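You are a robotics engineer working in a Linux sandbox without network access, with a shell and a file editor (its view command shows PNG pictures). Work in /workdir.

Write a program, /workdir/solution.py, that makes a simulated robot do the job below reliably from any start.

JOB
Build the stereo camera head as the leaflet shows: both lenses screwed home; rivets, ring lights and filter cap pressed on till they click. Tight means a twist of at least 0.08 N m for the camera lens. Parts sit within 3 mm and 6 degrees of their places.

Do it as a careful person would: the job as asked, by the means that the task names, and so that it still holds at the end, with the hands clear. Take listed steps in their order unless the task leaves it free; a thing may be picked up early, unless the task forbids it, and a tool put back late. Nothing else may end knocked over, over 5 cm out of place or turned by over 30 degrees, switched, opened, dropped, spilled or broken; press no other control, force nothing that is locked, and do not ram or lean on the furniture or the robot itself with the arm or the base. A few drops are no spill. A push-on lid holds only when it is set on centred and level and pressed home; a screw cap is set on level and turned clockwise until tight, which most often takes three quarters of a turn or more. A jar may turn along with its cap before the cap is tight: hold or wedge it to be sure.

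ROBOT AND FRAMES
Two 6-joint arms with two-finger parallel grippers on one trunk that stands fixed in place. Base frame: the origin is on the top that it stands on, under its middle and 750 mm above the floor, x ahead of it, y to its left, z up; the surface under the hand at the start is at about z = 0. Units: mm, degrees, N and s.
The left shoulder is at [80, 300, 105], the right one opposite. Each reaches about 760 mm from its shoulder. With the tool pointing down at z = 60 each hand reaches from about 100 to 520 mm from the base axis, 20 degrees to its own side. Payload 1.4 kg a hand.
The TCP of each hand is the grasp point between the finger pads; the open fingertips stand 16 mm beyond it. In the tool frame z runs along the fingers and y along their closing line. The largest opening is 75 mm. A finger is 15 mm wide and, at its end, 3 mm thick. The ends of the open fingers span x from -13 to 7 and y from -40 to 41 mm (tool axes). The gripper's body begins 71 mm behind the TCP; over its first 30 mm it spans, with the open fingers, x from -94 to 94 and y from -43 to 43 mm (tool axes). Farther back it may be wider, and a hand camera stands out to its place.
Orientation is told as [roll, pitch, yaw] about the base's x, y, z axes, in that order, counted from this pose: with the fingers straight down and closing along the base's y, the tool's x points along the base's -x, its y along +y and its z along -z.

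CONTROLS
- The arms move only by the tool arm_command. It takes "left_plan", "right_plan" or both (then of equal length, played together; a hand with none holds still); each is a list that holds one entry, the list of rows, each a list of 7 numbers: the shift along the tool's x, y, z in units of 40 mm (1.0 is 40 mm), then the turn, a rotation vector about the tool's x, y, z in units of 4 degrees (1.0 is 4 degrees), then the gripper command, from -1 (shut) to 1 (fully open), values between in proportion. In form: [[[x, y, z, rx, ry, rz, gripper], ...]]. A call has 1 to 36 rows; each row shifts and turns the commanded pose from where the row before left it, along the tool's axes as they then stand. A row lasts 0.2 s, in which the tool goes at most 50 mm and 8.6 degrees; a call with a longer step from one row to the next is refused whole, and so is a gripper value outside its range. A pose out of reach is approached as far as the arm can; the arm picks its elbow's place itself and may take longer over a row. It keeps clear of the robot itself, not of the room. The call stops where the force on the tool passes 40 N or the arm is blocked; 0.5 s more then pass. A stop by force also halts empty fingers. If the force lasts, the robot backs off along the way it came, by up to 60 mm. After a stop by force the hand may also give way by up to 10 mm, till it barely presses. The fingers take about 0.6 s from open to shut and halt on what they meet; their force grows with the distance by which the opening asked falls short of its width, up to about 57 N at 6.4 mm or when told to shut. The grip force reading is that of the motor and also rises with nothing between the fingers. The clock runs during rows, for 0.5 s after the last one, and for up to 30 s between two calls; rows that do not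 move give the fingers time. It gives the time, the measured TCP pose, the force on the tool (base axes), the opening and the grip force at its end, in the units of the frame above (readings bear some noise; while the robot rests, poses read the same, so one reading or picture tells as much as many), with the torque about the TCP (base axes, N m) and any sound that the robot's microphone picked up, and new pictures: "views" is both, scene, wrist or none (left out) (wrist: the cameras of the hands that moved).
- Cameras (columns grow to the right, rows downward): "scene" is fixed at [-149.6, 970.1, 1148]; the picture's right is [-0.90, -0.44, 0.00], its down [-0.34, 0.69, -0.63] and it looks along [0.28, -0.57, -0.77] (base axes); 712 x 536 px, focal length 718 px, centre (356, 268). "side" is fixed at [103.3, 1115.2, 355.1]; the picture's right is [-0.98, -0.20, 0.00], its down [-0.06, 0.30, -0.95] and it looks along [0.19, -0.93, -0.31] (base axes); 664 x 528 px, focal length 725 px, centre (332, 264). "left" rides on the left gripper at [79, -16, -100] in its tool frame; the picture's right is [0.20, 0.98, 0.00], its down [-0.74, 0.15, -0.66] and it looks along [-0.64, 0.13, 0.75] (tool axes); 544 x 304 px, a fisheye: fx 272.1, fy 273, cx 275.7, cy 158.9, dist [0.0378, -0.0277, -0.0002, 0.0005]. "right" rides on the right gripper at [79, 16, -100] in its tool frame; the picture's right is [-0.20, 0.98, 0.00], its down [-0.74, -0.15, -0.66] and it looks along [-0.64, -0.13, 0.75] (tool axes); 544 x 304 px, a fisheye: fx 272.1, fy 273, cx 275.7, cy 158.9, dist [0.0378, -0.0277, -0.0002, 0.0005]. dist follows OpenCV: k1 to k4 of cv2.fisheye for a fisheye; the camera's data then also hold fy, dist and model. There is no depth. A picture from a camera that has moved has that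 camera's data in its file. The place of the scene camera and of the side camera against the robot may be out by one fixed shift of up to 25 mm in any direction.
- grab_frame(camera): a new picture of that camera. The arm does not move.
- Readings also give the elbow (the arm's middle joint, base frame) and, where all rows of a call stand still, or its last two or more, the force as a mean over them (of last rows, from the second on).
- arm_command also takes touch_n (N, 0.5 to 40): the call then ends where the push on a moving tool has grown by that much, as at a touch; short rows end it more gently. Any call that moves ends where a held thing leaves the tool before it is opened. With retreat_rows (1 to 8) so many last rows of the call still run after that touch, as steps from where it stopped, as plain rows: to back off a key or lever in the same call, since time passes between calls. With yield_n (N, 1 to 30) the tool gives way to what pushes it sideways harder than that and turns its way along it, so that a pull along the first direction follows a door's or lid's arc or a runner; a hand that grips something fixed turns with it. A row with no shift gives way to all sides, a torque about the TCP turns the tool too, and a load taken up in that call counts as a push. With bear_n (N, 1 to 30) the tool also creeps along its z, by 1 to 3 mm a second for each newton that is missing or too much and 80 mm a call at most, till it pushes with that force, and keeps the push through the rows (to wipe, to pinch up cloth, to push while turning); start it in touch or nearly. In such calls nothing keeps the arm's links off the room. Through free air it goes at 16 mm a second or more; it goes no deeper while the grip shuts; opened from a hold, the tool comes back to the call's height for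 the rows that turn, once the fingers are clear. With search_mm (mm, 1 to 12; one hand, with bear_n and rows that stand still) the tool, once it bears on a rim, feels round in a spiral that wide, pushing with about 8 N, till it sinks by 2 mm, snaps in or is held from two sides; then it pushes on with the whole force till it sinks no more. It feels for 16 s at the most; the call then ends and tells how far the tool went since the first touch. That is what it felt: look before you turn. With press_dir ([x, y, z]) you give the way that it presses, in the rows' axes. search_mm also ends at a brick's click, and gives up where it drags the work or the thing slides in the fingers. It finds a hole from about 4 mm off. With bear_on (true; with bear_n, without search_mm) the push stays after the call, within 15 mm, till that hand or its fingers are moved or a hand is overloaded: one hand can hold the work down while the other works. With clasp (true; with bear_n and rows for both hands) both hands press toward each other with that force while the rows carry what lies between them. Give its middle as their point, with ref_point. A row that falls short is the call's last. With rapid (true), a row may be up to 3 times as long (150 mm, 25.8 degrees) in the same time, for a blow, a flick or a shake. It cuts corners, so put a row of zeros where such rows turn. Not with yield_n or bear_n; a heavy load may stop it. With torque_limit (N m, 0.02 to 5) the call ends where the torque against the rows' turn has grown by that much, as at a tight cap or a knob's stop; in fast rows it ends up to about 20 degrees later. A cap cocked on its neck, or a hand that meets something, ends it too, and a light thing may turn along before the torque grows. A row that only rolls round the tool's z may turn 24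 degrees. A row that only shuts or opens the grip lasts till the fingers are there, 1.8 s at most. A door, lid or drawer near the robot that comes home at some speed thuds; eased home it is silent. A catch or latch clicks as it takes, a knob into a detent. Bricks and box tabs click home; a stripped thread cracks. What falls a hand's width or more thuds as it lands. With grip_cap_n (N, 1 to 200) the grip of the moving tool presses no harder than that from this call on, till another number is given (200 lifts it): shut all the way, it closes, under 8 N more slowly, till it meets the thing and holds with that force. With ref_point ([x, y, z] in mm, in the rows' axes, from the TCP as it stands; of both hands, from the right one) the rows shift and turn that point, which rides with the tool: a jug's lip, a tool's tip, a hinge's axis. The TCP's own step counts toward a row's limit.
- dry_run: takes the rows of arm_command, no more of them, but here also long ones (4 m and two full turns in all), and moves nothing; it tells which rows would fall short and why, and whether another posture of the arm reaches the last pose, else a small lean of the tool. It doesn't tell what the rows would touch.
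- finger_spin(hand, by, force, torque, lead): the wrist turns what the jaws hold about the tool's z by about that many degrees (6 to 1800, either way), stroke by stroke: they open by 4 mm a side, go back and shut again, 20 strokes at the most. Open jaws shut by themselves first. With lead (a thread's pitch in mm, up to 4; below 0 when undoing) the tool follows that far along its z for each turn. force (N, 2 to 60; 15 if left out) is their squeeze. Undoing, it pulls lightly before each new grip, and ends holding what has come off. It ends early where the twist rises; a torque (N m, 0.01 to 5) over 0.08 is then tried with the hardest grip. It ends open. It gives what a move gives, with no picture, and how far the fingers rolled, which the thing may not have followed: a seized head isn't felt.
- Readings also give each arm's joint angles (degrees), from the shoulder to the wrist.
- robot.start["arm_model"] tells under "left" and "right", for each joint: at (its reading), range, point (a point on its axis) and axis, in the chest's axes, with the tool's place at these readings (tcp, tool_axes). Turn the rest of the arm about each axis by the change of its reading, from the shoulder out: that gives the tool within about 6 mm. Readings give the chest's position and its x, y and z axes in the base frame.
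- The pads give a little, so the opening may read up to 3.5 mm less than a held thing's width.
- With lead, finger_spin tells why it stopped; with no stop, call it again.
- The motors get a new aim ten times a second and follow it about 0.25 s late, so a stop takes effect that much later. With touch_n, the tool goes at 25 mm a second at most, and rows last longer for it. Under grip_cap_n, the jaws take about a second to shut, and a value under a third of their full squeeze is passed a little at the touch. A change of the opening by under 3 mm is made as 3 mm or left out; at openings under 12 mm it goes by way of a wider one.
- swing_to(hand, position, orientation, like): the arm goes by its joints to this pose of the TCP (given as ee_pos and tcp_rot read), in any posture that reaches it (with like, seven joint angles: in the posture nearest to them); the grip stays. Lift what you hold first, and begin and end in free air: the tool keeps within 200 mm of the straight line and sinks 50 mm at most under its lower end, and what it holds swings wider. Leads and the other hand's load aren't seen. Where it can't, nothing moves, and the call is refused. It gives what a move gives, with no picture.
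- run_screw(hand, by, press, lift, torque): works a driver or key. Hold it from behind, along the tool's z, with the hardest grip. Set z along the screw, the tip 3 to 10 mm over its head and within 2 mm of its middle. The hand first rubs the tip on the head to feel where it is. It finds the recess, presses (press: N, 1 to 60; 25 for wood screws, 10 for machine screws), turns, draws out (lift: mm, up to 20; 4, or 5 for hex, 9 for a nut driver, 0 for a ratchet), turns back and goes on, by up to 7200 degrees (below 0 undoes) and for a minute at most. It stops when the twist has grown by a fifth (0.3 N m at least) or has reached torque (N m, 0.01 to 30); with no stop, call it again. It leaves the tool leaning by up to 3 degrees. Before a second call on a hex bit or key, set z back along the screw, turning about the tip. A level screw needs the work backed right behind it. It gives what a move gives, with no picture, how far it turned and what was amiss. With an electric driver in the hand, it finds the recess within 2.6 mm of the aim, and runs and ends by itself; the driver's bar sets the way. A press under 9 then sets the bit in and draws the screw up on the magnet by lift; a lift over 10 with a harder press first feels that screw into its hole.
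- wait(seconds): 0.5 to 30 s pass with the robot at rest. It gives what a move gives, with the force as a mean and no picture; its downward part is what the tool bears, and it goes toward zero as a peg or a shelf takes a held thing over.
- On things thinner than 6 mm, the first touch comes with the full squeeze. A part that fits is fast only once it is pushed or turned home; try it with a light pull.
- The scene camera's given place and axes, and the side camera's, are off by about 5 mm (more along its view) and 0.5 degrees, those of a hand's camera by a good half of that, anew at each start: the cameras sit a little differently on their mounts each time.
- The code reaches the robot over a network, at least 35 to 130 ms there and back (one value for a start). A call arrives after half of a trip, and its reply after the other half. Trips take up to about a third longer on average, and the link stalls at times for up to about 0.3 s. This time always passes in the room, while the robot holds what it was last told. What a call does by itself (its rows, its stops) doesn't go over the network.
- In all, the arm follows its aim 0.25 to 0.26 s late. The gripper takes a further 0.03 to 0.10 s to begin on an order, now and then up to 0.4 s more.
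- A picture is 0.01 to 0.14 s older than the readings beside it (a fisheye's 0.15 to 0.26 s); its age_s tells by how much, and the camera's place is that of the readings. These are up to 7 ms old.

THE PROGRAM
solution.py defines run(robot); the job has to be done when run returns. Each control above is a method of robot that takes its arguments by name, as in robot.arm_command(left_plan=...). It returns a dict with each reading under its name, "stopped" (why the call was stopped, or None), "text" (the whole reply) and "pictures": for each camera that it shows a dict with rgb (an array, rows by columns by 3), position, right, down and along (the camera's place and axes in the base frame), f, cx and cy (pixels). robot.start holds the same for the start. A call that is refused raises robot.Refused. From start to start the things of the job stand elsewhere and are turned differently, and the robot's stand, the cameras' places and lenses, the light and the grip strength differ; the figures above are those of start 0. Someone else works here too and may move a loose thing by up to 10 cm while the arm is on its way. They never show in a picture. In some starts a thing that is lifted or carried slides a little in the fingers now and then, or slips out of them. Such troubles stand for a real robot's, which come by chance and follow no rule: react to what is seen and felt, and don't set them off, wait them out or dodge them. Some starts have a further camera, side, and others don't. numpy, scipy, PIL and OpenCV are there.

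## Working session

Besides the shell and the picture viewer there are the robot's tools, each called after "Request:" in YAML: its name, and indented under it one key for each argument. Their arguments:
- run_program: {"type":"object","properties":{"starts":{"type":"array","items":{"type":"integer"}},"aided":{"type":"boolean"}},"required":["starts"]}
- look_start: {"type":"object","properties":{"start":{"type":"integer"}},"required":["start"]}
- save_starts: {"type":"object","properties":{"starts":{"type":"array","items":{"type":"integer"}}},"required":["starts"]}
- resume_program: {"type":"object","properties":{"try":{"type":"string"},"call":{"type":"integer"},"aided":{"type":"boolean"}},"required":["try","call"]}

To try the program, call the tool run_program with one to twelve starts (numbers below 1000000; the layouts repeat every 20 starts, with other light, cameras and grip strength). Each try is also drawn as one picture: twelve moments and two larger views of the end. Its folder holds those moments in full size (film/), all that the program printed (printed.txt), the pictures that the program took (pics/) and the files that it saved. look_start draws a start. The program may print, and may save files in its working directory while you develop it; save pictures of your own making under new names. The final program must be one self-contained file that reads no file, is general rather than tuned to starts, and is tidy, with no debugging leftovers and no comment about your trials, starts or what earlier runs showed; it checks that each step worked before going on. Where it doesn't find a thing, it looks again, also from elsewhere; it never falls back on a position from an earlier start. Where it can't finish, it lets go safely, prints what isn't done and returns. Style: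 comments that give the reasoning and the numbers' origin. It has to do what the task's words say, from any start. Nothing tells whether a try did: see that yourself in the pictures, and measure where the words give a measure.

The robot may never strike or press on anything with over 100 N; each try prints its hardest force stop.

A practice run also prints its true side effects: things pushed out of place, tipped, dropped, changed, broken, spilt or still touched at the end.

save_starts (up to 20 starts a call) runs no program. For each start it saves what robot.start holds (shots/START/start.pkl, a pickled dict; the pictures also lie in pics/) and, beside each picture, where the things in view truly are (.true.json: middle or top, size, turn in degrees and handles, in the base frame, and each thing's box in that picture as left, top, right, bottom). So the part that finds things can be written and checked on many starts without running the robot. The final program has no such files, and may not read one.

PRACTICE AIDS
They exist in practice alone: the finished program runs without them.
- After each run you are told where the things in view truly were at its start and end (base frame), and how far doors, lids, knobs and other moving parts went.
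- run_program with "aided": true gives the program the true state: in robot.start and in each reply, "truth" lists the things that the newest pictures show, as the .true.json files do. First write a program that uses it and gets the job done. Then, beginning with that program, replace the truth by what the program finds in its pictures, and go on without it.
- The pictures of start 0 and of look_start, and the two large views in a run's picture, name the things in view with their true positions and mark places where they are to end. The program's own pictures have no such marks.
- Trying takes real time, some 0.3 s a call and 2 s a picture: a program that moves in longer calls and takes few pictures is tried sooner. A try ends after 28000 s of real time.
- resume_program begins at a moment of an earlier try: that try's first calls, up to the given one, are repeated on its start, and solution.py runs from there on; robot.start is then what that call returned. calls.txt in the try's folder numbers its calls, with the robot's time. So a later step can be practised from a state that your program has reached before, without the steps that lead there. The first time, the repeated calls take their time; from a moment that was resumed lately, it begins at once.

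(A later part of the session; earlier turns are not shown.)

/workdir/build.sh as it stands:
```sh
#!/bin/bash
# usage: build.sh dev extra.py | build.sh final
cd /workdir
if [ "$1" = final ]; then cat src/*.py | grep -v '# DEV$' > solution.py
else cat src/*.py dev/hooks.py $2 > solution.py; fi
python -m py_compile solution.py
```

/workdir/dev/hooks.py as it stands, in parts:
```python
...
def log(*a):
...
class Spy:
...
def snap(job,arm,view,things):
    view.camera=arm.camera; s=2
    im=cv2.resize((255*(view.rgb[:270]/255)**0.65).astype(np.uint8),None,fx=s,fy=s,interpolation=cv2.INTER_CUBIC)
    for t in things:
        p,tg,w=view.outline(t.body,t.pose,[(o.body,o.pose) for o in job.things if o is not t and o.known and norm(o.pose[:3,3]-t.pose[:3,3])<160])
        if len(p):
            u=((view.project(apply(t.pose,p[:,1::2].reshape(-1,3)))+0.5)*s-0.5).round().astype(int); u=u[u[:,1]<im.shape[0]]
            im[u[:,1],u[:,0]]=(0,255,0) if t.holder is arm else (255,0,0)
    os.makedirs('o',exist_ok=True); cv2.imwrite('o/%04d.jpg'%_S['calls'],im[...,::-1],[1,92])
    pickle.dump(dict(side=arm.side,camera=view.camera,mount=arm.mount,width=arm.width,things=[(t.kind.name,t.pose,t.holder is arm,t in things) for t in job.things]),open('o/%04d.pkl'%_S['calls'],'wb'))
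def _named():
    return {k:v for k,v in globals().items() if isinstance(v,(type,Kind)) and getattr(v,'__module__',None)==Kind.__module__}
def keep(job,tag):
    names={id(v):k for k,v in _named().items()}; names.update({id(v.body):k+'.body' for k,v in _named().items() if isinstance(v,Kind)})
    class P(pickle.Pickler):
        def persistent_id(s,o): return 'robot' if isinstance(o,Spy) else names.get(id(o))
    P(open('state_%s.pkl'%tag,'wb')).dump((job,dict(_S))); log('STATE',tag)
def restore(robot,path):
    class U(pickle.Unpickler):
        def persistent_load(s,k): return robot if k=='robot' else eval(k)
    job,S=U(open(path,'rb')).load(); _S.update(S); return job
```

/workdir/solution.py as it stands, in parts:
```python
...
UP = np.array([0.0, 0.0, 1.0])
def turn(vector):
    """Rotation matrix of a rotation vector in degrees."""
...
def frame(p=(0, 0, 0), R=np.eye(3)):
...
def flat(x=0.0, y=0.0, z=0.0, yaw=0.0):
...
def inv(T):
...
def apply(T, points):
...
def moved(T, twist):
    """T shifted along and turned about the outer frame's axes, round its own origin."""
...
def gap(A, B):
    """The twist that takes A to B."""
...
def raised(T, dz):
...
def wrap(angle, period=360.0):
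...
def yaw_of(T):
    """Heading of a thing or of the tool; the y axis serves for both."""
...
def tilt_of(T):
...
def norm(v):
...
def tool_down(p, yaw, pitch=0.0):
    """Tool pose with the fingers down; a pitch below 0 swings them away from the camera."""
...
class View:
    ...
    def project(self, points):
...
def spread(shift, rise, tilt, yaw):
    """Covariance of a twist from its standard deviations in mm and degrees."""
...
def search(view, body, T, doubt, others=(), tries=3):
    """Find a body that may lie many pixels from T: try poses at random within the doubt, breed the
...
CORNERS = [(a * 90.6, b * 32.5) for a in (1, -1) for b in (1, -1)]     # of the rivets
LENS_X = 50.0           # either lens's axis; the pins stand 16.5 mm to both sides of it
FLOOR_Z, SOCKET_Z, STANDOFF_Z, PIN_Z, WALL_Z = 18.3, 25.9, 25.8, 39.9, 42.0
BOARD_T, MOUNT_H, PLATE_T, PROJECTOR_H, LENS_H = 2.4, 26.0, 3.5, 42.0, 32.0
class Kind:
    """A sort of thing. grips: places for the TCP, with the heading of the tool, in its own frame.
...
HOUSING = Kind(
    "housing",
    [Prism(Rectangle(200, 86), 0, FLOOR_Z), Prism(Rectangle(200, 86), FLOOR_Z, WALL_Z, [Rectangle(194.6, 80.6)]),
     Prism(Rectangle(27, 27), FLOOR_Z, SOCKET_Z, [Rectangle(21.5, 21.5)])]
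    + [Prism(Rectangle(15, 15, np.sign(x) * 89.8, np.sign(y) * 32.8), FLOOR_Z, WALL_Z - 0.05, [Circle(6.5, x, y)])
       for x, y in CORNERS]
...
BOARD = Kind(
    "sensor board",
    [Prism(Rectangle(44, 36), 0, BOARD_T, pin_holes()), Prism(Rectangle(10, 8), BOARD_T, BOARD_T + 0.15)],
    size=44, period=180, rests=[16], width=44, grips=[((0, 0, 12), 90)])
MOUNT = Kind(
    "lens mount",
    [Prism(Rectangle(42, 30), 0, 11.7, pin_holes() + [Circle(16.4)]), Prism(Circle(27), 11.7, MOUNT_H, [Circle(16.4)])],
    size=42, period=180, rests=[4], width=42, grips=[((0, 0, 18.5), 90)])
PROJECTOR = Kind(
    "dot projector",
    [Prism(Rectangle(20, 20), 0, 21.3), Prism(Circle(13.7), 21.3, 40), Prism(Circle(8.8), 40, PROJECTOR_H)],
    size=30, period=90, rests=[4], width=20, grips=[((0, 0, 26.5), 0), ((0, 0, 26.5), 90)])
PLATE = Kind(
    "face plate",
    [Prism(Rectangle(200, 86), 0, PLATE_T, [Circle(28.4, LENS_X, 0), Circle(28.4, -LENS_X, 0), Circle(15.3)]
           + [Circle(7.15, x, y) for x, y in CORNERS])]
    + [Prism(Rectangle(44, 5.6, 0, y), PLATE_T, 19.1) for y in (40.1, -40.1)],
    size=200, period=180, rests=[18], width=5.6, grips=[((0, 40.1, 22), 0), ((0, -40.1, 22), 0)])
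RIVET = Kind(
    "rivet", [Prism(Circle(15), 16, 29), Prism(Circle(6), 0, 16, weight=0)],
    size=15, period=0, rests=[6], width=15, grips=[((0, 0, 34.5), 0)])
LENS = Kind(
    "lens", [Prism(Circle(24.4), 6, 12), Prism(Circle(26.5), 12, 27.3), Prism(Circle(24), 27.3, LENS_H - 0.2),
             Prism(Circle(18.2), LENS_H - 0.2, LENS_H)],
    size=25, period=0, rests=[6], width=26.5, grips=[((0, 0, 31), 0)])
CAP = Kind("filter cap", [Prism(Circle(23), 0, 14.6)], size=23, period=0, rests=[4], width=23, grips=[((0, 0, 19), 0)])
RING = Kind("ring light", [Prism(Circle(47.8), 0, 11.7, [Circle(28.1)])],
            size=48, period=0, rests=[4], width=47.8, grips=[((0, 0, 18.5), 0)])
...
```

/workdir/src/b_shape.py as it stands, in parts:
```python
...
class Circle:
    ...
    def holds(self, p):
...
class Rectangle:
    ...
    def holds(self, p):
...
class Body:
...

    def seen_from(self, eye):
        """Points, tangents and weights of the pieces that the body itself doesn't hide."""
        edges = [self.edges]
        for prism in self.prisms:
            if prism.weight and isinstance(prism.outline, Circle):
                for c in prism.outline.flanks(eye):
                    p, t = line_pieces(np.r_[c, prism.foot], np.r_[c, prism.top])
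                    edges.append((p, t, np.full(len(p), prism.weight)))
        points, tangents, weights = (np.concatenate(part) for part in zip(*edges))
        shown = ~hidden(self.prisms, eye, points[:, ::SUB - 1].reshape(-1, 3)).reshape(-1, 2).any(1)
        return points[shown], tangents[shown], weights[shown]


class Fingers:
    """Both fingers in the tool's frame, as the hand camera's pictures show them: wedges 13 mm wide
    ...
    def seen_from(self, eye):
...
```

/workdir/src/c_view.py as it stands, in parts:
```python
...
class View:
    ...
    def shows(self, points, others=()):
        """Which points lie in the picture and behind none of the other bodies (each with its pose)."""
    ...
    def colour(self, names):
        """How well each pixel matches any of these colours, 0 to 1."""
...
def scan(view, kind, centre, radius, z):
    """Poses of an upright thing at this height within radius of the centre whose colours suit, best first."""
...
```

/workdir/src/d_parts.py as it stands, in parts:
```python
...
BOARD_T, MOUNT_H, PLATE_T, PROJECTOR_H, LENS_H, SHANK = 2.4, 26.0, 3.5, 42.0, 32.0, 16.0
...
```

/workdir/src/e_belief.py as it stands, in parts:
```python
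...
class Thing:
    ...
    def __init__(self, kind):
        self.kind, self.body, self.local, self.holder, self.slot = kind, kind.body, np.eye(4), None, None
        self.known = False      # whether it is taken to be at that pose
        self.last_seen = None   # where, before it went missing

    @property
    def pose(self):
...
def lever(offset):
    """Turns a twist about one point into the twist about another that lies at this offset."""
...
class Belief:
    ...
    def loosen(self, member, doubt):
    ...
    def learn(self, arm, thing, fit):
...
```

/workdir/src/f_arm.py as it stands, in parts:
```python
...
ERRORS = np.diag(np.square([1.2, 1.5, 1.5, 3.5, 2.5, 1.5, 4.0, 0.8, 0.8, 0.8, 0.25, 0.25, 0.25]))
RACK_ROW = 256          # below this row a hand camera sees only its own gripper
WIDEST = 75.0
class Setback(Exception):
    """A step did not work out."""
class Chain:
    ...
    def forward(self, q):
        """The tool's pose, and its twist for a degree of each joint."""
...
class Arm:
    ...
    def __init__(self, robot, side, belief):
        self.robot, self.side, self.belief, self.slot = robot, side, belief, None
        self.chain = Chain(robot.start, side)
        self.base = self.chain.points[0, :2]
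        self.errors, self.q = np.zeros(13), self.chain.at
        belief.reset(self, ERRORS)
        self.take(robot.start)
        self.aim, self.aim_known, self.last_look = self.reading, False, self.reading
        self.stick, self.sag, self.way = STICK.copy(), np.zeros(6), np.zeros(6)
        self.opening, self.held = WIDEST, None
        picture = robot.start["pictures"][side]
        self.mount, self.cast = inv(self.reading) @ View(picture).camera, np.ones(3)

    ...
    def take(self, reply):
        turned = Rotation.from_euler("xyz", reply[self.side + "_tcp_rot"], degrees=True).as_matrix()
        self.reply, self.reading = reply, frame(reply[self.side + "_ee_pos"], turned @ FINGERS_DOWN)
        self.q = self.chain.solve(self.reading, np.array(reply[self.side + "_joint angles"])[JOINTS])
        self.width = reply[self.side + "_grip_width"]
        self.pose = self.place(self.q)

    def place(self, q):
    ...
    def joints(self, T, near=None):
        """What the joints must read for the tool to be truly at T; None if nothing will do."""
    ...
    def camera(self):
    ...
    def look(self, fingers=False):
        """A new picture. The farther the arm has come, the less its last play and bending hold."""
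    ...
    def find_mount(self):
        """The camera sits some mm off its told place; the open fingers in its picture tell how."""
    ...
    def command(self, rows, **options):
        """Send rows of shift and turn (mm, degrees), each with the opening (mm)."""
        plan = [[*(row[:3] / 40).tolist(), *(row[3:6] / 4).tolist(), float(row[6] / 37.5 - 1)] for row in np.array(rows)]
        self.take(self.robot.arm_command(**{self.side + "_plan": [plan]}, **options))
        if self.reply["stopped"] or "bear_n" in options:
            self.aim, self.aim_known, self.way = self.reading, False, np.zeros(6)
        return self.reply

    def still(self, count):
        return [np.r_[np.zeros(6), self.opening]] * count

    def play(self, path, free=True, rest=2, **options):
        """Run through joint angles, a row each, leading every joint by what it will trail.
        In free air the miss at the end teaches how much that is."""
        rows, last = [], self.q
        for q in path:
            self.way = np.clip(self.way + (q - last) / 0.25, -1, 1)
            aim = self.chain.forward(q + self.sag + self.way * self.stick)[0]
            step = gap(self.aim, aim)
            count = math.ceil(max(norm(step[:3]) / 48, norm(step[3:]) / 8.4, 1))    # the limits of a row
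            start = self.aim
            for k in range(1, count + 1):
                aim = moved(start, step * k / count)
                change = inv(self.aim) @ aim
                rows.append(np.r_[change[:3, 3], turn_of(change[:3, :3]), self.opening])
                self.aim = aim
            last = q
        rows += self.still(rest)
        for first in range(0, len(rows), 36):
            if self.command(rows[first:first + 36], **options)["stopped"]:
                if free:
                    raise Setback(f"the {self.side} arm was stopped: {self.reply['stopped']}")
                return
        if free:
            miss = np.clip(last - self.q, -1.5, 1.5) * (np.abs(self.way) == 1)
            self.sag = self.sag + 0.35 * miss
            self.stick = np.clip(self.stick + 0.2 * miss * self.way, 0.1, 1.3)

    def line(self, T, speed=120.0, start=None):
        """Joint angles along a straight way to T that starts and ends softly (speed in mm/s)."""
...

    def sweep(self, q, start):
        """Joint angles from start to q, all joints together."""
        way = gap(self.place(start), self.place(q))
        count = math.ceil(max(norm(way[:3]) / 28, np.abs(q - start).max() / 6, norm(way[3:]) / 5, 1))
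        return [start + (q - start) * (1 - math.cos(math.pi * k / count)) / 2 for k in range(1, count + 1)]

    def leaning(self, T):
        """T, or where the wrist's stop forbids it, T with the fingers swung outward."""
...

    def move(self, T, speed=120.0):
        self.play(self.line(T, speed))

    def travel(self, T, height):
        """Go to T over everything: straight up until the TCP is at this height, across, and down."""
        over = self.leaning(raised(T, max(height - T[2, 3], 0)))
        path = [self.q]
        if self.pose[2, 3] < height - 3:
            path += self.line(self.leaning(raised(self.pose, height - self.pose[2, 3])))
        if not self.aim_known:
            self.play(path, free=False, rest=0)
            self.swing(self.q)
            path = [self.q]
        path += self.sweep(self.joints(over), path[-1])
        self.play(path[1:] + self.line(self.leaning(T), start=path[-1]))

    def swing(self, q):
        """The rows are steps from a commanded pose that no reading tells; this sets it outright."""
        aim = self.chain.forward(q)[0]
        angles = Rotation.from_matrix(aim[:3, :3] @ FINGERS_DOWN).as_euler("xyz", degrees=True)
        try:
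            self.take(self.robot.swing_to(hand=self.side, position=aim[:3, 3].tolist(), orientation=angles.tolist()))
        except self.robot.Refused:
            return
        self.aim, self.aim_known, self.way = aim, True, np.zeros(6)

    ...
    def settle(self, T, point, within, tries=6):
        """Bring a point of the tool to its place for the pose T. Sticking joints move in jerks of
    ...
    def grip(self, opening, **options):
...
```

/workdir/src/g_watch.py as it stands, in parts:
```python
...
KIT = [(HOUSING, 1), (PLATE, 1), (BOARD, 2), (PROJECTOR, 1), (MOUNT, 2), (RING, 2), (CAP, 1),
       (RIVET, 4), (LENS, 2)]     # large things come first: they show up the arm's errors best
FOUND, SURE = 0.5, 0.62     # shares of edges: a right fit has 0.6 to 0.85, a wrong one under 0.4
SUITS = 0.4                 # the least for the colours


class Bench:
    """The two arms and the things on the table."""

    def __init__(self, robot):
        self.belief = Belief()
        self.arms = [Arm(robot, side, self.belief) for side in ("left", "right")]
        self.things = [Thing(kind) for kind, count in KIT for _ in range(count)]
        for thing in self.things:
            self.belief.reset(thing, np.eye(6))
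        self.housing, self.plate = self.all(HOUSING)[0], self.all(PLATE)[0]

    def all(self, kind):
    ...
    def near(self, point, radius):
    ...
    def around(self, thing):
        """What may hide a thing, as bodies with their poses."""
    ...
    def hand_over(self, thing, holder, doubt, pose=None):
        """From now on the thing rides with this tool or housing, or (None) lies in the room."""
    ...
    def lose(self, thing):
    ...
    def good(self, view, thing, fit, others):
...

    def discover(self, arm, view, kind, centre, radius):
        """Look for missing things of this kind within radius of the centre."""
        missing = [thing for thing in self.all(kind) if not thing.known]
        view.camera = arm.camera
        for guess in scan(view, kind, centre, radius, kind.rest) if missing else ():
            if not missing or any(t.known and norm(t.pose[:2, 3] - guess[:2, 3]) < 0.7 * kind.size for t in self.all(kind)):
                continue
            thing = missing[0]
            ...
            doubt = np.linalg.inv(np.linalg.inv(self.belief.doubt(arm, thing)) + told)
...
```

```bash
cd /workdir; python - <<'E'
s=open('src/g_watch.py').read()
a=s.index('    def discover(')
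s=s[:a]+'''    def discover(self, arm, view, kind):
        """Look for missing things of this kind in the whole picture."""
        missing = [thing for thing in self.all(kind) if not thing.known]
        # One that was seen before may have dropped, even onto the housing. Flat things may
        # lie on others; the rest stand on the table, in a tray or in a socket.
        dropped = kind is not HOUSING and any(thing.last_seen is not None for thing in missing)
        rise, tilt = (9, 7) if dropped else {PLATE: (8, 4), BOARD: (6, 4), HOUSING: (0.3, 0.1)}.get(kind, (1.5, 0.7))
        for z in ([kind.rest, WALL_Z - 8] if dropped else [kind.rest]) if missing else ():
            view.camera = scanned = arm.camera
            for guess in scan(view, kind, arm.pose[:3, 3], 260, z):
                # Each find corrects the camera's pose, so keep to the ray on which this one showed.
                view.camera = arm.camera
                sight = arm.camera[:3, :3] @ apply(inv(scanned), guess[:3, 3])
                guess = frame(arm.camera[:3, 3] + sight * (z - arm.camera[2, 3]) / sight[2], guess[:3, :3])
                if not missing or self.taken(kind, guess):
                    continue
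                thing = missing[0]
                self.hand_over(thing, None, spread(100, rise, tilt, 12 if kind.period else 0.01), guess)
                # The colours have told its direction from the camera, but not its distance.
                told = np.pad(np.eye(3) - np.outer(sight, sight) / (sight @ sight), (0, 3)) / (2 + kind.size / 12) ** 2
                doubt = np.linalg.inv(np.linalg.inv(self.belief.doubt(arm, thing)) + told)
                others = self.around(thing)
                fit = search(view, thing.body, guess, doubt, others)
                if 0.3 < fit.share < SURE:
                    fit = max(fit, search(view, thing.body, fit.pose, doubt / 3, others), key=lambda f: f.share)
                if self.good(view, thing, fit, others) and fit.share > SURE - 0.05 and not self.taken(kind, fit.pose):
                    self.belief.learn(arm, thing, fit)
                    if kind is HOUSING and thing.last_seen is not None:     # its parts tell its ends apart
                        thing.local = thing.local @ flat(yaw=180 * round(wrap(yaw_of(thing.last_seen) - yaw_of(thing.local)) / 180))
                    thing.known = True
                    missing.remove(thing)
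                    log('FOUND', kind.name, thing.pose[:3, 3], yaw_of(thing.pose), tilt_of(thing.pose))  # DEV

    def taken(self, kind, T):
        return any(t.known and norm(t.pose[:2, 3] - T[:2, 3]) < 0.7 * kind.size for t in self.all(kind))

    def observe(self, arm, *things, seek=()):
        """Take a picture, fit these things, and look for missing ones of the kinds to seek.
        Gives the things that were seen. A loose one that isn't in its place is missing from now on."""
        view, seen = arm.look(), []
        for thing in dict.fromkeys(things):
            there = self.sight(arm, view, thing) if thing.known and (thing.holder is not self.housing or self.housing.known) else None
            if there:
                seen.append(thing)
            elif there is False and thing.holder is None:
                self.lose(thing)
        for kind in seek:
            self.discover(arm, view, kind)
        if seek and self.housing.known:
            view.camera = arm.camera
            self.ground.note(view, [(t.body, t.pose) for t in self.things if t.known and t.kind.size > 100])
        snap(self, arm, view, [t for t in self.things if t.known] if seek else things)  # DEV
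        return seen

    def lookouts(self, arm):
        """Poses from which a hand camera covers the table within the arm's reach: first a near arc,
        then a far one, and then both again with the fingers, which hide much, turned aside."""
        inward, poses = -np.sign(arm.base[1]), []
        for twist in (0, 50):
            for radius, z, bearings in ((240, 135, (45, 72, 15, -15, -45, -68)), (330, 120, (-60, -35, -10, 20, 45, 68))):
                for bearing in inward * np.array(bearings):
                    x, y = arm.base + radius * turn((0, 0, bearing))[:2, 0]
                    poses.append(tool_down((min(x, STAND_X) if abs(y) < STAND_Y else x, y, z), bearing + twist))
        return poses

    def survey(self, arm, poses, enough, kinds):
        """Look from one pose after another until enough() holds."""
        for T in poses:
            if enough():
                break
            self.clear_way(arm)
            arm.travel(T)
            self.observe(arm, *self.things, seek=kinds)
        return enough()

    def find(self, thing):
        """Look for a missing thing: first round where it was last, then all over the table."""
        def enough():
            return thing.known
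        hint = np.array([300.0, 0]) if thing.last_seen is None else thing.last_seen[:2, 3]
        for arm in sorted(self.arms, key=lambda a: norm(a.base - hint)):
            poses = sorted(self.lookouts(arm), key=lambda T: norm(T[:2, 3] - hint))
            if not arm.held and self.survey(arm, poses, enough, [thing.kind]):
                return
        raise Setback(f"no {thing.kind.name} to be found")

    def clear_way(self, arm):
        """The arms keep each other off by some 250 mm, so the idle one waits out at its side."""
        for other in self.arms:
            if other is not arm:
                other.park()
'''
s=s.replace('''class Bench:
''','''STAND_X, STAND_Y = 335, 400     # beyond this x, between these y, the leaflet stands


class Ground:
    """A map of what is dark on the table: the trays, and whatever else is there."""

    def __init__(self):
        self.cells = np.stack(np.meshgrid(np.arange(40, 420, 5.0), np.arange(-450, 450, 5.0), [4.0]), -1)[:, :, 0]
        self.votes = np.zeros(self.cells.shape[:2], np.float32)

    def note(self, view, others):
        points = self.cells.reshape(-1, 3)
        shown = view.shows(points, others) & (np.linalg.norm(points - view.camera[:3, 3], axis=1) < 400)
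        dark = view.colour(["slate", "black"])[view.at(view.project(points))]
        self.votes += (shown * (2 * dark - 1)).reshape(self.votes.shape)

    def blocked(self):
        """The dark cells, without specks."""
        return self.cells[cv2.morphologyEx(np.uint8(self.votes > 0), cv2.MORPH_OPEN, np.ones((3, 3), np.uint8)) > 0]


class Bench:
''').replace('''SUITS = 0.4                 # the least for the colours


STAND_X''','''SUITS = 0.4                 # the least for the colours
STAND_X''').replace("self.belief = Belief()\n","self.belief, self.ground = Belief(), Ground()\n")
open('src/g_watch.py','w').write(s)

s=open('src/f_arm.py').read()
s=s.replace('''RACK_ROW = 256''','''STIFFNESS = np.array([80.0, 80, 80, 10, 10, 10])       # N m per radian, from pushes on the table
CLEAR = 108.0           # height of the TCP on its way: a held part then passes over the tallest thing
RACK_ROW = 256''')
s=s.replace("self.opening, self.held = WIDEST, None","self.opening, self.held, self.parked = WIDEST, None, False\n        self.force, self.sounds = np.zeros(3), ''")
s=s.replace('''        self.width = reply[self.side + "_grip_width"]
''','''        self.width = reply[self.side + "_grip_width"]
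''')
s=s.replace('''        self.take(self.robot.arm_command(**{self.side + "_plan": [plan]}, **options))
        if self.reply["stopped"] or "bear_n" in options:
            self.aim, self.aim_known, self.way = self.reading, False, np.zeros(6)
        return self.reply
''','''        self.take(self.robot.arm_command(**{self.side + "_plan": [plan]}, **options))
        self.parked = False
        self.sounds += self.reply["text"]
        if self.reply["stopped"] or "bear_n" in options:
            self.forget_aim()
        return self.reply

    def forget_aim(self):
        self.aim, self.aim_known, self.way, self.force = self.reading, False, np.zeros(6), np.zeros(3)
''')
s=s.replace('''    def play(self, path, free=True, rest=2, **options):
        """Run through joint angles, a row each, leading every joint by what it will trail.
        In free air the miss at the end teaches how much that is."""
        rows, last = [], self.q
        for q in path:
            self.way = np.clip(self.way + (q - last) / 0.25, -1, 1)
            aim = self.chain.forward(q + self.sag + self.way * self.stick)[0]
''','''    def give(self, q, force):
        """Degrees by which the soft joints' aims must lead for the held part to exert this force."""
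        T, slopes = self.chain.forward(q)
        point = T[:3, :3] @ self.held.local[:3, 3] if self.held else np.zeros(3)
        return np.degrees(np.degrees(lever(point) @ slopes)[:3].T @ force / 1000 / STIFFNESS)

    def play(self, path, free=True, rest=2, force=None, **options):
        """Run through joint angles, a row each, leading every joint by what it will trail.
        In free air the miss at the end teaches how much that is. Meanwhile the force on the
        surroundings (N) goes over to the one given, and stays."""
        rows, last = [], self.q
        forces = np.linspace(self.force, self.force if force is None else force, len(path) + 1)[1:]
        for q, self.force in zip(path, forces):
            self.way = np.clip(self.way + (q - last) / 0.25, -1, 1)
            aim = self.chain.forward(q + self.sag + self.way * self.stick + self.give(q, self.force))[0]
''')
a=s.index('    def travel(self'); b=s.index('    def swing(self')
s=s[:a]+'''    def rise(self):
        """Go straight up until nothing is in the way, and make sure of the commanded pose."""
        path = self.line(self.leaning(raised(self.pose, CLEAR - self.pose[2, 3]))) if self.pose[2, 3] < CLEAR - 3 else []
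        if self.aim_known:
            return path
        self.play(path, free=False, rest=1)
        self.swing(self.q)
        return []

    def travel(self, T):
        """Go to T over everything: up, across, and down. Long swings keep in, away from the leaflet."""
        over = self.leaning(raised(T, max(CLEAR - T[2, 3], 0)))
        path = self.rise()
        start, end = path[-1] if path else self.q, self.joints(over)
        if abs(end[0] - start[0]) > 35:
            middle = self.place((start + end) / 2)
            out = middle[:2, 3] - self.base
            middle = tool_down((*(self.base + out * min(1, 250 / norm(out))), CLEAR + 8), yaw_of(middle))
            path += self.sweep(end, start, self.joints(middle, (start + end) / 2) - (start + end) / 2)
        else:
            path += self.sweep(end, start)
        self.play(path + self.line(self.leaning(T), start=path[-1]))

    def park(self):
        if not self.parked:
            outward = np.sign(self.base[1])
            self.travel(tool_down((*(self.base + [190, 130 * outward]), 130), 35 * outward))
            self.parked = True

'''+s[b:]
s=s.replace('''    def sweep(self, q, start):
        """Joint angles from start to q, all joints together."""''','''    def sweep(self, q, start, bend=0.0):
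        """Joint angles from start to q, all joints together, off the straight way by bend in the middle."""''')
s=s.replace('''        return [start + (q - start) * (1 - math.cos(math.pi * k / count)) / 2 for k in range(1, count + 1)]''','''        shares = (1 - np.cos(np.pi * np.arange(1, count + 1) / count)) / 2
        return [start + (q - start) * s + bend * 4 * s * (1 - s) for s in shares]''')
s=s.replace('''    def move(self, T, speed=120.0):
        self.play(self.line(T, speed))
''','''    def move(self, T, speed=120.0, **options):
        self.play(self.line(T, speed), **options)

    def push(self, force, rows=4):
        """Stay in place, and go over to exerting this force."""
        self.play([self.q] * rows, free=False, force=force)
''')
open('src/f_arm.py','w').write(s)
E
cat > src/h_hands.py <<'E'


# ---------------------------------------------------------------------------------------------
# Picking things up and setting them down.
# ---------------------------------------------------------------------------------------------

HAND = np.array([(x, y, -86) for x in (-94, 0, 100) for y in (-43, 43)])    # outline of body and camera
HOUSING_N = 9.6     # its weight, as the arm reads it


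def outline_gap(T, half, points):
    """How far the nearest point lies outside a rectangle with these half sides at pose T."""
    outside = np.maximum(np.abs(apply(inv(T), points)[:, :2]) - half, 0)
    return np.linalg.norm(outside, axis=1).min(initial=1e3)


class Hands(Bench):
    def arm_for(self, thing):
        return min(self.arms, key=lambda arm: norm(arm.base - thing.pose[:2, 3]))

    def awkward(self, arm, T, thing, opening):
        """What it costs to have the tool at T with this thing between the fingers; from 1000 on it can't be."""
        hand = apply(T, HAND)
        cost = abs(wrap(yaw_of(T) - arm.bearing(T))) / 2
        cost += 5 * max(85 - np.linalg.norm(hand[:, :2], axis=1).min(), 0)      # the camera pole at the origin
        cost += np.max((hand[:, 0] - STAND_X - 60) * (np.abs(hand[:, 1]) < STAND_Y), initial=0)
        fingers = apply(T, np.r_[Fingers(opening, 1.5).points(), Fingers(thing.kind.width, 1.5).points()])
        for other in self.near(T[:3, 3], 60):
            if other is not thing and other.holder is not arm:
                local = apply(inv(other.pose), fingers)
                cost += 20 * np.any([prism.holds(local) for prism in other.body.prisms], axis=0).sum()
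        return cost

    def reach_cost(self, arm, T):
        """Over T there must be room for a run-up."""
        room = min(arm.room(T), arm.room(raised(T, 14)))
        return 1000 if room < 0.5 else 15 * max(5 - room, 0)

    def grasps(self, kind):
        """Poses of the tool in a thing's frame that would hold it."""
        turns = range(0, 360, 180 if kind.period else 20)
        return [tool_down(p, heading + a) for p, heading in kind.grips for a in turns]

    def best_grasp(self, arm, thing, also=lambda grasp: 0):
        costs = [(self.awkward(arm, thing.pose @ g, thing, thing.kind.width + 16)
                  + self.reach_cost(arm, thing.pose @ g) + also(g), g) for g in self.grasps(thing.kind)]
        cost, grasp = min(costs, key=lambda c: c[0])
        log('grasp', thing.kind.name, cost, yaw_of(thing.pose @ grasp))  # DEV
        if cost >= 1000:
            raise Setback(f"the {thing.kind.name} is out of reach")
        return grasp

    def watch(self, arm, thing):
        """Look at a thing that the hand is going for, with its neighbours as landmarks."""
        neighbours = [t for t in self.near(thing.pose[:3, 3], 90) if not isinstance(t.holder, Arm)]
        if thing not in self.observe(arm, thing, *neighbours):
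            if thing.holder is self.housing:
                self.lose(thing)
            raise Setback(f"the {thing.kind.name} isn't where it was")

    def holding(self, arm):
        """The pads give by up to 3.5 mm."""
        return arm.held is not None and max(arm.held.kind.width - 4.5, 1) < arm.width < arm.held.kind.width + 3

    def pick(self, arm, thing, grasp):
        self.clear_way(arm)
        arm.opening = min(thing.kind.width + 16, WIDEST)
        arm.travel(raised(thing.pose @ grasp, 45))
        self.watch(arm, thing)
        arm.move(raised(thing.pose @ grasp, 16))
        self.watch(arm, thing)
        for _ in range(3):
            arm.settle(thing.pose @ grasp, (0, 0, 12), 0.8, 2)
            self.watch(arm, thing)
            miss = inv(thing.pose @ grasp) @ arm.pose
            log('at grasp', gap(np.eye(4), miss))  # DEV
            if norm(miss[:3, 3]) < 1.6:
                break
        else:
            if norm(miss[:3, 3]) > 3:
                raise Setback(f"the fingers don't get round the {thing.kind.name}")
        doubt = self.belief.doubt(arm, thing)
        arm.grip(0)
        log('gripped', arm.width, arm.reply[arm.side + '_gripper_force'])  # DEV
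        arm.held = thing
        if not self.holding(arm):
            arm.held = None
            arm.grip(thing.kind.width + 16)
            raise Setback(f"the fingers missed the {thing.kind.name}")
        thing.home = thing.pose
        self.hand_over(thing, arm, doubt + spread(0.7, 0.5, 1.0, 1.5 if thing.kind.period else 0.01))

    def lift(self, arm, height):
        part = arm.held
        arm.move(raised(arm.pose, height), 40, force=HOUSING_N * UP * (part.kind is HOUSING))
        self.belief.loosen(part, spread(0.5, 0.5, 1, 0.5))
        self.check_hold(arm, self.observe(arm, part))

    def check_hold(self, arm, seen):
        if not self.holding(arm):
            raise Setback(f"the {arm.held.kind.name} has slipped out of the fingers")
        if arm.held not in seen:
            raise Setback(f"the {arm.held.kind.name} has slid in the fingers")

    def let_go(self, arm, holder=None, pose=None):
        """Take the strain off the joints, open, and draw the fingers up and clear."""
        part = arm.held
        arm.push(np.zeros(3), 3)
        arm.grip(part.kind.width + 10)
        arm.held = None
        loose = holder is None
        self.hand_over(part, holder, spread(1.5 if loose else 0.6, 0.4, 0.5, 1.5 if part.kind.period else 0.01), pose)
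        arm.move(raised(arm.pose, 25), 60, free=False)

    def set_down(self, arm, T):
        """Lower the held thing to its pose T on the table or in the tray."""
        part = arm.held
        arm.move(raised(T, -1) @ inv(part.local), 25, free=False)
        self.let_go(arm, None, frame((*part.pose[:2, 3], T[2, 3]), T[:3, :3]))

    def free_place(self, thing, candidates, cost):
        """The cheapest pose for a long thing on the bare table that leaves room for the fingers."""
        blocked = [self.ground.blocked()] + [apply(t.pose, t.kind.spots / [0.85, 0.85, 1]) for t in self.things
                                             if t.known and t is not thing and t.holder is None]
        blocked, half = np.concatenate(blocked), thing.kind.half
        feet = np.array([(0, 0, 0)] + [(*arm.base, 0) for arm in self.arms])    # of the pole and the arms

        def total(T):
            corners = apply(T, [(a * half[0], b * half[1], 0) for a in (1, -1) for b in (1, -1)])
            return (cost(T) + 30 * max(18 - outline_gap(T, half, blocked), 0)
                    + 10 * max(95 - outline_gap(T, half, feet), 0) + 10 * max(corners[:, 0].max() - STAND_X, 0))
        return min(candidates, key=total)
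E
cat > src/i_job.py <<'E'


# ---------------------------------------------------------------------------------------------
# The job.
# ---------------------------------------------------------------------------------------------

HOVER = 2.0         # a part waits this far over its hole while its aim is checked
TRIES = 5           # for each step
FACE_Z = WALL_Z + PLATE_T
MOUNT_TOP = STANDOFF_Z + BOARD_T + MOUNT_H
LENS_Z = MOUNT_TOP - 12
CAP_Z = FLOOR_Z + PROJECTOR_H - 12
RING_Z = MOUNT_TOP


class Step:
    """A part and its place. seat() gives its pose in the housing when home; entry is how far over
    that it first meets its pins or hole, and within how well it must be aimed there."""

    def __init__(self, name, kind, seat, entry, within, finish=None):
        self.name, self.kind, self.seat, self.entry, self.within, self.finish = name, kind, seat, entry, within, finish
        self.part, self.turned, self.done = None, np.eye(4), False


class Job(Hands):
    def __init__(self, robot):
        super().__init__(robot)

        def at(x, z):
            return lambda: flat(x, 0, z)

        def on(step, z):
            return lambda: flat(*step.part.local[:2, 3], z)

        def plate_seat():   # the mounts' barrels, which have play on their pins, locate it
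            a, b = (step.part.local[:2, 3] for step in mounts)
            return flat(*(a + b) / 2, WALL_Z, math.degrees(math.atan2(a[1] - b[1], a[0] - b[0])))

        def rivet_seat(x, y):   # between the housing's hole and the plate's
            def seat():
                holes = apply(self.plate.local, [(*c, 0) for c in CORNERS])[:, :2]
                return flat(*(min(holes, key=lambda h: norm(h - [x, y])) + [x, y]) / 2, FACE_Z - SHANK)
            return seat

        ends = (LENS_X, -LENS_X)
        boards = [Step("sensor board", BOARD, at(x, STANDOFF_Z), PIN_Z - STANDOFF_Z, 0.5) for x in ends]
        mounts = [Step("lens mount", MOUNT, at(x, STANDOFF_Z + BOARD_T), PIN_Z - STANDOFF_Z - BOARD_T, 0.45) for x in ends]
        projector = Step("dot projector", PROJECTOR, at(0, FLOOR_Z), SOCKET_Z - FLOOR_Z, 0.4)
        plate = Step("face plate", PLATE, plate_seat, FLOOR_Z + 40 - WALL_Z, 0.4)
        rivets = [Step("rivet", RIVET, rivet_seat(*c), SHANK, 0.35, self.press) for c in CORNERS]
        lenses = [Step("lens", LENS, on(mount, LENS_Z), MOUNT_TOP - LENS_Z, 0.4, self.screw) for mount in mounts]
        cap = Step("filter cap", CAP, on(projector, CAP_Z), FLOOR_Z + 40 - CAP_Z, 0.4, self.press)
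        rings = [Step("ring light", RING, on(lens, RING_Z), LENS_Z + LENS_H - RING_Z, 0.45, self.press) for lens in lenses]
        self.steps = [*boards, *mounts, projector, plate, *rivets, *lenses, cap, *rings]

    def fitted(self):
        return [step.part for step in self.steps if step.done]

    def loose(self, kind):
        return [t for t in self.all(kind) if t not in self.fitted()]

    # -- getting ready

    def look_round(self):
        for arm in self.arms:
            for T in self.lookouts(arm)[2:6]:
                arm.travel(T)
                if arm.find_mount():
                    break
            arm.park()
        for arm in self.arms:
            self.survey(arm, self.lookouts(arm)[:6], lambda: False, [kind for kind, _ in KIT])

    def strain(self, T):
        """How far the arms must reach for a housing at T; the one with the rivets also works 40 mm higher."""
        corners = apply(T, [(*c, 0) for c in CORNERS])[:, :2]
        rivets = [t for t in self.loose(RIVET) + self.loose(RING) if t.known]
        high = self.arm_for(rivets[0]) if rivets else None
        return max(np.linalg.norm(corners - arm.base, axis=1).max() - 40 * (arm is not high) for arm in self.arms)

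    def place_housing(self):
        """Carry it, by a wall and just off the table, to where both arms reach all of it."""
        housing = self.housing
        if not housing.known:
            self.find(housing)
        start = housing.pose
        places = [flat(x, y, 0, yaw_of(start) + a) for x in range(150, 281, 10) for y in range(-90, 91, 10)
                  for a in range(-90, 90, 15)]
        goal = self.free_place(housing, places, lambda T: self.strain(T) + 0.1 * abs(wrap(yaw_of(T) - yaw_of(start))))
        log('housing goal', goal[:2, 3], yaw_of(goal), self.strain(goal), 'from', start[:2, 3], yaw_of(start), self.strain(start))  # DEV
        if self.strain(start) < self.strain(goal) + 15 and start[0, 3] > goal[0, 3] - 15:
            return
        arm = self.arm_for(housing)
        grasp = self.best_grasp(arm, housing, lambda g: self.awkward(arm, goal @ g, housing, 12) + self.reach_cost(arm, goal @ g)
                                + 1000 * (abs(wrap(yaw_of(start @ g) - arm.bearing(start @ g)) - wrap(yaw_of(goal @ g) - arm.bearing(goal @ g))) > 180))
        self.pick(arm, housing, grasp)
        self.lift(arm, 18)
        # It turns in the second half of the way, when it is well away from the leaflet.
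        halfway = frame((start[:3, 3] + goal[:3, 3]) / 2, start[:3, :3])
        for T in (halfway, goal):
            housing.home = T
            arm.move(raised(T, 18) @ inv(housing.local), 60)
            self.check_hold(arm, self.observe(arm, housing))
        arm.move(raised(goal, 1) @ inv(housing.local), 20, free=False)
        self.set_down(arm, goal)
        self.watch(arm, housing)
        log('housing at', gap(goal, housing.pose))  # DEV

    def clear_plate(self):
        """If the face plate lies on or over the parts that go in before it, lay it on the table."""
        plate = self.plate
        if not plate.known:
            self.find(plate)
        under = [t for kind in (BOARD, MOUNT, PROJECTOR) for t in self.loose(kind)]
        if all(t.known and outline_gap(plate.pose, PLATE.half, apply(t.pose, t.kind.margin @ np.eye(2, 3))) > 3 for t in under):
            return
        if plate.pose[2, 3] < 2:
            return
        arm = self.arm_for(plate)
        grasp = self.best_grasp(arm, plate)
        side = np.sign(arm.base[1])
        places = [flat(x, side * y, 0, yaw) for x in range(180, 301, 15) for y in range(100, 361, 15) for yaw in range(0, 360, 30)]
        goal = self.free_place(plate, places, lambda T: abs(wrap(yaw_of(T @ grasp) - arm.bearing(T @ grasp))) / 3
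                               + abs(norm((T @ grasp)[:2, 3] - arm.base) - 250) / 3
                               + 3 * max(50 - outline_gap(self.housing.pose, HOUSING.half, apply(T, PLATE.spots)), 0))
        log('plate goal', goal[:2, 3], yaw_of(goal))  # DEV
        self.pick(arm, plate, grasp)
        self.lift(arm, 35)
        arm.travel(raised(goal, 25) @ inv(plate.local))
        plate.home = goal
        self.check_hold(arm, self.observe(arm, plate))
        self.set_down(arm, goal)
        self.watch(arm, plate)

    # -- fitting a part

    def seat(self, step):
        return self.housing.pose @ step.seat() @ step.turned

    def review(self, arm):
        """Look at the housing, at what is in it, and at the held part."""
        seen = self.observe(arm, *[t for t in (self.housing, arm.held, *self.fitted()) if t])
        if self.housing not in seen:
            raise Setback("the housing isn't where it was")
        if arm.held:
            self.check_hold(arm, seen)

    def choose_turn(self, arm, step):
        """Of the seat's turns that look alike, take the one that suits the hand best."""
        def cost(turned):
            T = self.housing.pose @ step.seat() @ turned @ inv(step.part.local)
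            return self.awkward(arm, T, step.part, step.kind.width + 10) + self.reach_cost(arm, raised(T, step.entry + HOVER))
        step.turned = min((flat(yaw=a) for a in range(0, 360, step.kind.period or 15)), key=cost)
        log('seat cost', cost(step.turned), yaw_of(self.seat(step) @ inv(step.part.local)))  # DEV
        if cost(step.turned) >= 1000:
            raise Setback(f"the {step.name}'s place is out of reach")

    def height(self, step):
        return gap(self.seat(step), step.part.pose)[2]

    def enter(self, arm, step, offset):
        """Line the part up HOVER over its entry and dip it in with the shoulder alone: one moving
        joint keeps its line, six don't. Tells whether it went in."""
        part = step.part
        for _ in range(6):
            dip = (lever(part.pose[:3, 3] - arm.pose[:3, 3]) @ arm.chain.forward(arm.q)[1])[:3, 1]
            goal = moved(self.seat(step), np.r_[step.entry * UP + HOVER * dip / dip[2] + offset, 0, 0, 0])
            arm.settle(goal @ inv(part.local), part.local[:3, 3], step.within, 3)
            self.review(arm)
            miss = gap(raised(self.seat(step), step.entry), part.pose)
            aside = miss[:2] - offset[:2] - miss[2] * dip[:2] / dip[2]
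            log('hover', aside, miss)  # DEV
            if norm(aside) < step.within and 0.5 < miss[2] < 3.5:
                break
        q = arm.q.copy()
        arm.play([q - np.eye(6)[1] * k * (miss[2] + 3.5) / dip[2] / 4 for k in range(1, 5)], free=False)
        log('dipped', gap(raised(self.seat(step), step.entry), part.pose), arm.reply[arm.side + '_mean force'])  # DEV
        return self.height(step) < step.entry - 1.2

    def lower(self, arm, step):
        arm.move(raised(self.seat(step), -1.5) @ inv(step.part.local), 12, free=False)
        log('lowered', gap(self.seat(step), step.part.pose), arm.reply[arm.side + '_mean force'], arm.reply[arm.side + '_ft_torque'])  # DEV
        self.belief.loosen(self.housing, spread(0.5, 0, 0, 0.3))
        self.belief.loosen(step.part, spread(0.3, 0.5, 1, 0.5))
        self.review(arm)
        log('seen   ', gap(self.seat(step), step.part.pose))  # DEV

    def bear(self, arm, step, newtons):
        """Push straight down, with the joints aimed at the part's axis at its present height."""
        T = raised(self.seat(step), self.height(step)) @ inv(step.part.local)
        arm.play([arm.joints(T, arm.q)] * 4, free=False, force=-newtons * UP)
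        log('bear', newtons, gap(self.seat(step), step.part.pose), arm.reply[arm.side + '_mean force'])  # DEV

    def press(self, arm, step):
        arm.sounds = ""
        for newtons in (5, 10, 15, 20, 25, 30, 35):
            self.bear(arm, step, newtons)
            if "click" in arm.sounds:
                break
        self.belief.loosen(step.part, spread(0.3, 1, 1, 0.01))
        self.review(arm)
        log('pressed', gap(self.seat(step), step.part.pose))  # DEV

    def screw(self, arm, step):
        raise NotImplementedError

    def fit(self, step):
        if not self.housing.known:
            self.place_housing()
        parts = self.loose(step.kind)
        # A part that went astray in an earlier try comes first: it may be in the way.
        part = step.part = step.part or min(parts, key=lambda t: (not t.known, t.pose[0, 3]))
        if not part.known:
            self.find(part)
        arm = self.arm_for(part) if part.home is None else part.arm
        part.arm = arm
        self.pick(arm, part, self.best_grasp(arm, part))
        self.lift(arm, 30)
        log('in hand', inv(part.local)[:3, 3], tilt_of(part.pose))  # DEV
        self.choose_turn(arm, step)
        arm.travel(raised(self.seat(step), step.entry + 18) @ inv(part.local))
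        self.review(arm)
        checkpoint(self, 'over')  # DEV
        self.insert(arm, step)

    def insert(self, arm, step):
        part = step.part
        for k in range(7):
            # The pictures may be off by a few tenths of a mm, so later tries go round the aim.
            if self.enter(arm, step, 0.5 * (k > 1) * turn((0, 0, 144 * k))[:, 0]):
                break
        else:
            raise Setback(f"the {step.name} won't go in")
        self.lower(arm, step)
        if step.finish:
            step.finish(arm, step)
        else:
            for newtons in (4, 8):
                if self.height(step) > 1.5:
                    self.bear(arm, step, newtons)
        self.let_go(arm, self.housing, self.seat(step))
        seen = self.observe(arm, self.housing, *self.fitted(), part)
        miss = gap(step.seat() @ step.turned, part.local)
        log('PLACED', step.name, part in seen, miss)  # DEV
        if part not in seen or norm(miss[:3]) > 2.5 or norm(miss[3:5]) > 4:
            raise Setback(f"the {step.name} doesn't sit right")
        step.done = True

    def recover(self):
        """After a setback: put back what a hand still holds, and get clear."""
        for arm in self.arms:
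            part = arm.held
            if part and self.holding(arm):
                if part.kind is not HOUSING:
                    arm.travel(raised(part.home, 25) @ inv(part.local))
                self.set_down(arm, part.home)
            elif part:
                arm.held, arm.force = None, np.zeros(3)
                self.lose(part)
            if not arm.parked:
                arm.play(arm.rise(), free=False)

    def attempt(self, action, *arguments):
        for left in reversed(range(TRIES)):
            try:
                return action(*arguments)
            except Setback as why:
                log('SETBACK', why)  # DEV
                self.recover()
                if not left:
                    raise

    def prepare(self):
        self.attempt(self.look_round)
        self.attempt(self.place_housing)
        self.attempt(self.clear_plate)

    def assemble(self):
        for step in self.steps:
            if not step.done:
                checkpoint(self, 'before')  # DEV
                self.attempt(self.fit, step)
        for arm in self.arms:
            arm.park()
E
python - <<'E'
s=open('/workdir/src/b_shape.py').read()
s=s.replace('''    def seen_from(self, eye):
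        return self.edges
''','''    def seen_from(self, eye):
        return self.edges

    def points(self):
        """Points along the corners of both fingers."""
        return np.array([a + s * (b - a) for hull in self.hulls for a, b in hull.rails for s in np.arange(6) / 6])
''')
open('/workdir/src/b_shape.py','w').write(s)
s=open('/workdir/src/e_belief.py').read()
s=s.replace('''        self.last_seen = None   # where, before it went missing
''','''        self.last_seen = None   # where, before it went missing
        self.home = None        # where to put it back
''')
open('/workdir/src/e_belief.py','w').write(s)
s=open('/workdir/dev/hooks.py').read()
a=s.index('def _named')
s=s[:a]+'''def _named():
    return {k:v for k,v in globals().items() if isinstance(v,(type,Kind)) and getattr(v,'__module__',None)==Kind.__module__}
def checkpoint(job,tag):
    names={id(v):k for k,v in _named().items()}; names.update({id(v.body):k+'.body' for k,v in _named().items() if isinstance(v,Kind)})
    class P(pickle.Pickler):
        def persistent_id(s,o): return 'robot' if isinstance(o,Spy) else names.get(id(o))
    d={k:v for k,v in job.__dict__.items() if k!='steps'}
    P(open('o/state_%d.pkl'%_S['calls'],'wb')).dump((d,[(s.part,s.turned,s.done) for s in job.steps],dict(_S))); log('STATE',tag,[s.done for s in job.steps].count(True))
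def restore(robot,path):
    class U(pickle.Unpickler):
        def persistent_load(s,k): return robot if k=='robot' else eval(k)
    d,steps,S=U(open(path,'rb')).load(); _S.update(S)
    job=Job.__new__(Job); init=Bench.__init__; Bench.__init__=lambda s,r:s.__dict__.update(d); job.__init__(robot); Bench.__init__=init
    for s,(p,t,dn) in zip(job.steps,steps): s.part,s.turned,s.done=p,t,dn
    return job
'''
s=s.replace("im[u[:,1],u[:,0]]=","u=u[(u>=0).all(1)&(u[:,0]<im.shape[1])]; im[u[:,1],u[:,0]]=")
s=s.replace("things=[(t.kind.name,t.pose,t.holder is arm,t in things) for t in job.things]","things=[(t.kind.name,t.pose,t.holder is arm,t in things) for t in job.things if t.known],white=view.white")
open('/workdir/dev/hooks.py','w').write(s)
E
cat > dev/x3.py <<'E'
def run(robot):
    robot=Spy(robot); job=Job(robot)
    try:
        job.prepare(); job.steps=job.steps[:7]; job.assemble()
    except Exception: log(traceback.format_exc())
E
./build.sh dev dev/x3.py; python -m pyflakes solution.py 2>/dev/null | head
```

```text
(no output)
```

Request:
run_program:
  starts: [4,7]
  aided: true

```text
start 4: the program ran to its end; ended at 289 s after 155 calls; force stops 0; side effects: none; picture: runs/012_start4/film.png
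truly, at the start (base frame, mm): camera housing middle [261.0, 246.0, 21.0], turned 173.0 degrees; dot projector middle [235.0, 589.0, 25.0], turned -87.0 degrees; face plate middle [390.0, 528.0, 28.0], turned -87.0 degrees; sensor board middle [298.0, 569.0, 18.0], turned -87.0 degrees; lens mount middle [238.0, 525.0, 17.0], turned -87.0 degrees; sensor board middle [302.0, 479.0, 18.0], turned -87.0 degrees; lens mount middle [241.0, 460.0, 17.0], turned -87.0 degrees; push rivet middle [261.0, -116.0, 21.0], turned -90.0 degrees; push rivet middle [261.0, -166.0, 21.0], turned -90.0 degrees; push rivet middle [262.0, -216.0, 21.0], turned -90.0 degrees; push rivet middle [262.0, -266.0, 21.0], turned -90.0 degrees; camera lens middle [343.0, -131.0, 22.0], turned -90.0 degrees; camera lens middle [343.0, -197.0, 22.0], turned -90.0 degrees; ring light middle [409.0, -142.0, 10.0], turned -90.0 degrees; ring light middle [410.0, -238.0, 10.0], turned -90.0 degrees; filter cap middle [344.0, -259.0, 12.0], turned -90.0 degrees
truly, at the end (base frame, mm): camera housing middle [145.0, -17.0, 21.0], turned -127.0 degrees; dot projector middle [235.0, 589.0, 25.0], turned -87.0 degrees; face plate middle [390.0, 528.0, 28.0], turned -87.0 degrees; sensor board middle [290.0, 563.0, 18.0], turned -88.0 degrees; lens mount middle [238.0, 525.0, 17.0], turned -87.0 degrees; sensor board middle [302.0, 479.0, 18.0], turned -87.0 degrees; lens mount middle [241.0, 460.0, 17.0], turned -87.0 degrees; push rivet middle [261.0, -116.0, 21.0], turned -90.0 degrees; push rivet middle [261.0, -166.0, 21.0], turned -90.0 degrees; push rivet middle [262.0, -216.0, 21.0], turned -90.0 degrees; push rivet middle [262.0, -266.0, 21.0], turned -90.0 degrees; camera lens middle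 [343.0, -131.0, 22.0], turned -90.0 degrees; camera lens middle [343.0, -197.0, 22.0], turned -90.0 degrees; ring light middle [409.0, -142.0, 10.0], turned -90.0 degrees; ring light middle [410.0, -238.0, 10.0], turned -90.0 degrees; filter cap middle [344.0, -259.0, 12.0], turned -90.0 degrees

start 7: the program ran to its end; ended at 333 s after 202 calls; force stops 0; side effects: none; picture: runs/012_start7/film.png
truly, at the start (base frame, mm): camera housing middle [223.0, 98.0, 21.0], turned 91.0 degrees; dot projector middle [234.0, 572.0, 25.0], turned -90.0 degrees; face plate middle [310.0, 406.0, 24.0], turned 89.0 degrees; sensor board middle [296.0, 549.0, 18.0], turned -90.0 degrees; lens mount middle [234.0, 508.0, 17.0], turned -90.0 degrees; sensor board middle [295.0, 459.0, 19.0], turned -90.0 degrees; lens mount middle [233.0, 442.0, 17.0], turned -90.0 degrees; push rivet middle [265.0, -155.0, 21.0], turned -90.0 degrees; push rivet middle [265.0, -205.0, 21.0], turned -90.0 degrees; push rivet middle [265.0, -255.0, 21.0], turned -90.0 degrees; push rivet middle [265.0, -305.0, 21.0], turned -90.0 degrees; camera lens middle [347.0, -170.0, 22.0], turned -90.0 degrees; camera lens middle [347.0, -236.0, 22.0], turned -90.0 degrees; ring light middle [413.0, -182.0, 10.0], turned -90.0 degrees; ring light middle [413.0, -278.0, 10.0], turned -90.0 degrees; filter cap middle [347.0, -298.0, 12.0], turned -90.0 degrees
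truly, at the end (base frame, mm): camera housing middle [162.0, -25.0, 21.0], turned 76.0 degrees; dot projector middle [234.0, 572.0, 25.0], turned -90.0 degrees; face plate middle [235.0, 158.0, 10.0], turned -31.0 degrees; sensor board middle [173.0, 23.0, 28.0], turned -104.0 degrees; lens mount middle [174.0, 24.0, 42.0], turned -103.0 degrees; sensor board middle [150.0, -73.0, 28.0], turned -104.0 degrees; lens mount middle [233.0, 442.0, 17.0], turned -90.0 degrees; push rivet middle [265.0, -155.0, 21.0], turned -90.0 degrees; push rivet middle [265.0, -205.0, 21.0], turned -90.0 degrees; push rivet middle [265.0, -255.0, 21.0], turned -90.0 degrees; push rivet middle [265.0, -305.0, 21.0], turned -90.0 degrees; camera lens middle [347.0, -170.0, 22.0], turned -90.0 degrees; camera lens middle [347.0, -236.0, 22.0], turned -90.0 degrees; ring light middle [413.0, -182.0, 10.0], turned -90.0 degrees; ring light middle [413.0, -278.0, 10.0], turned -90.0 degrees; filter cap middle [347.0, -298.0, 12.0], turned -90.0 degrees
```

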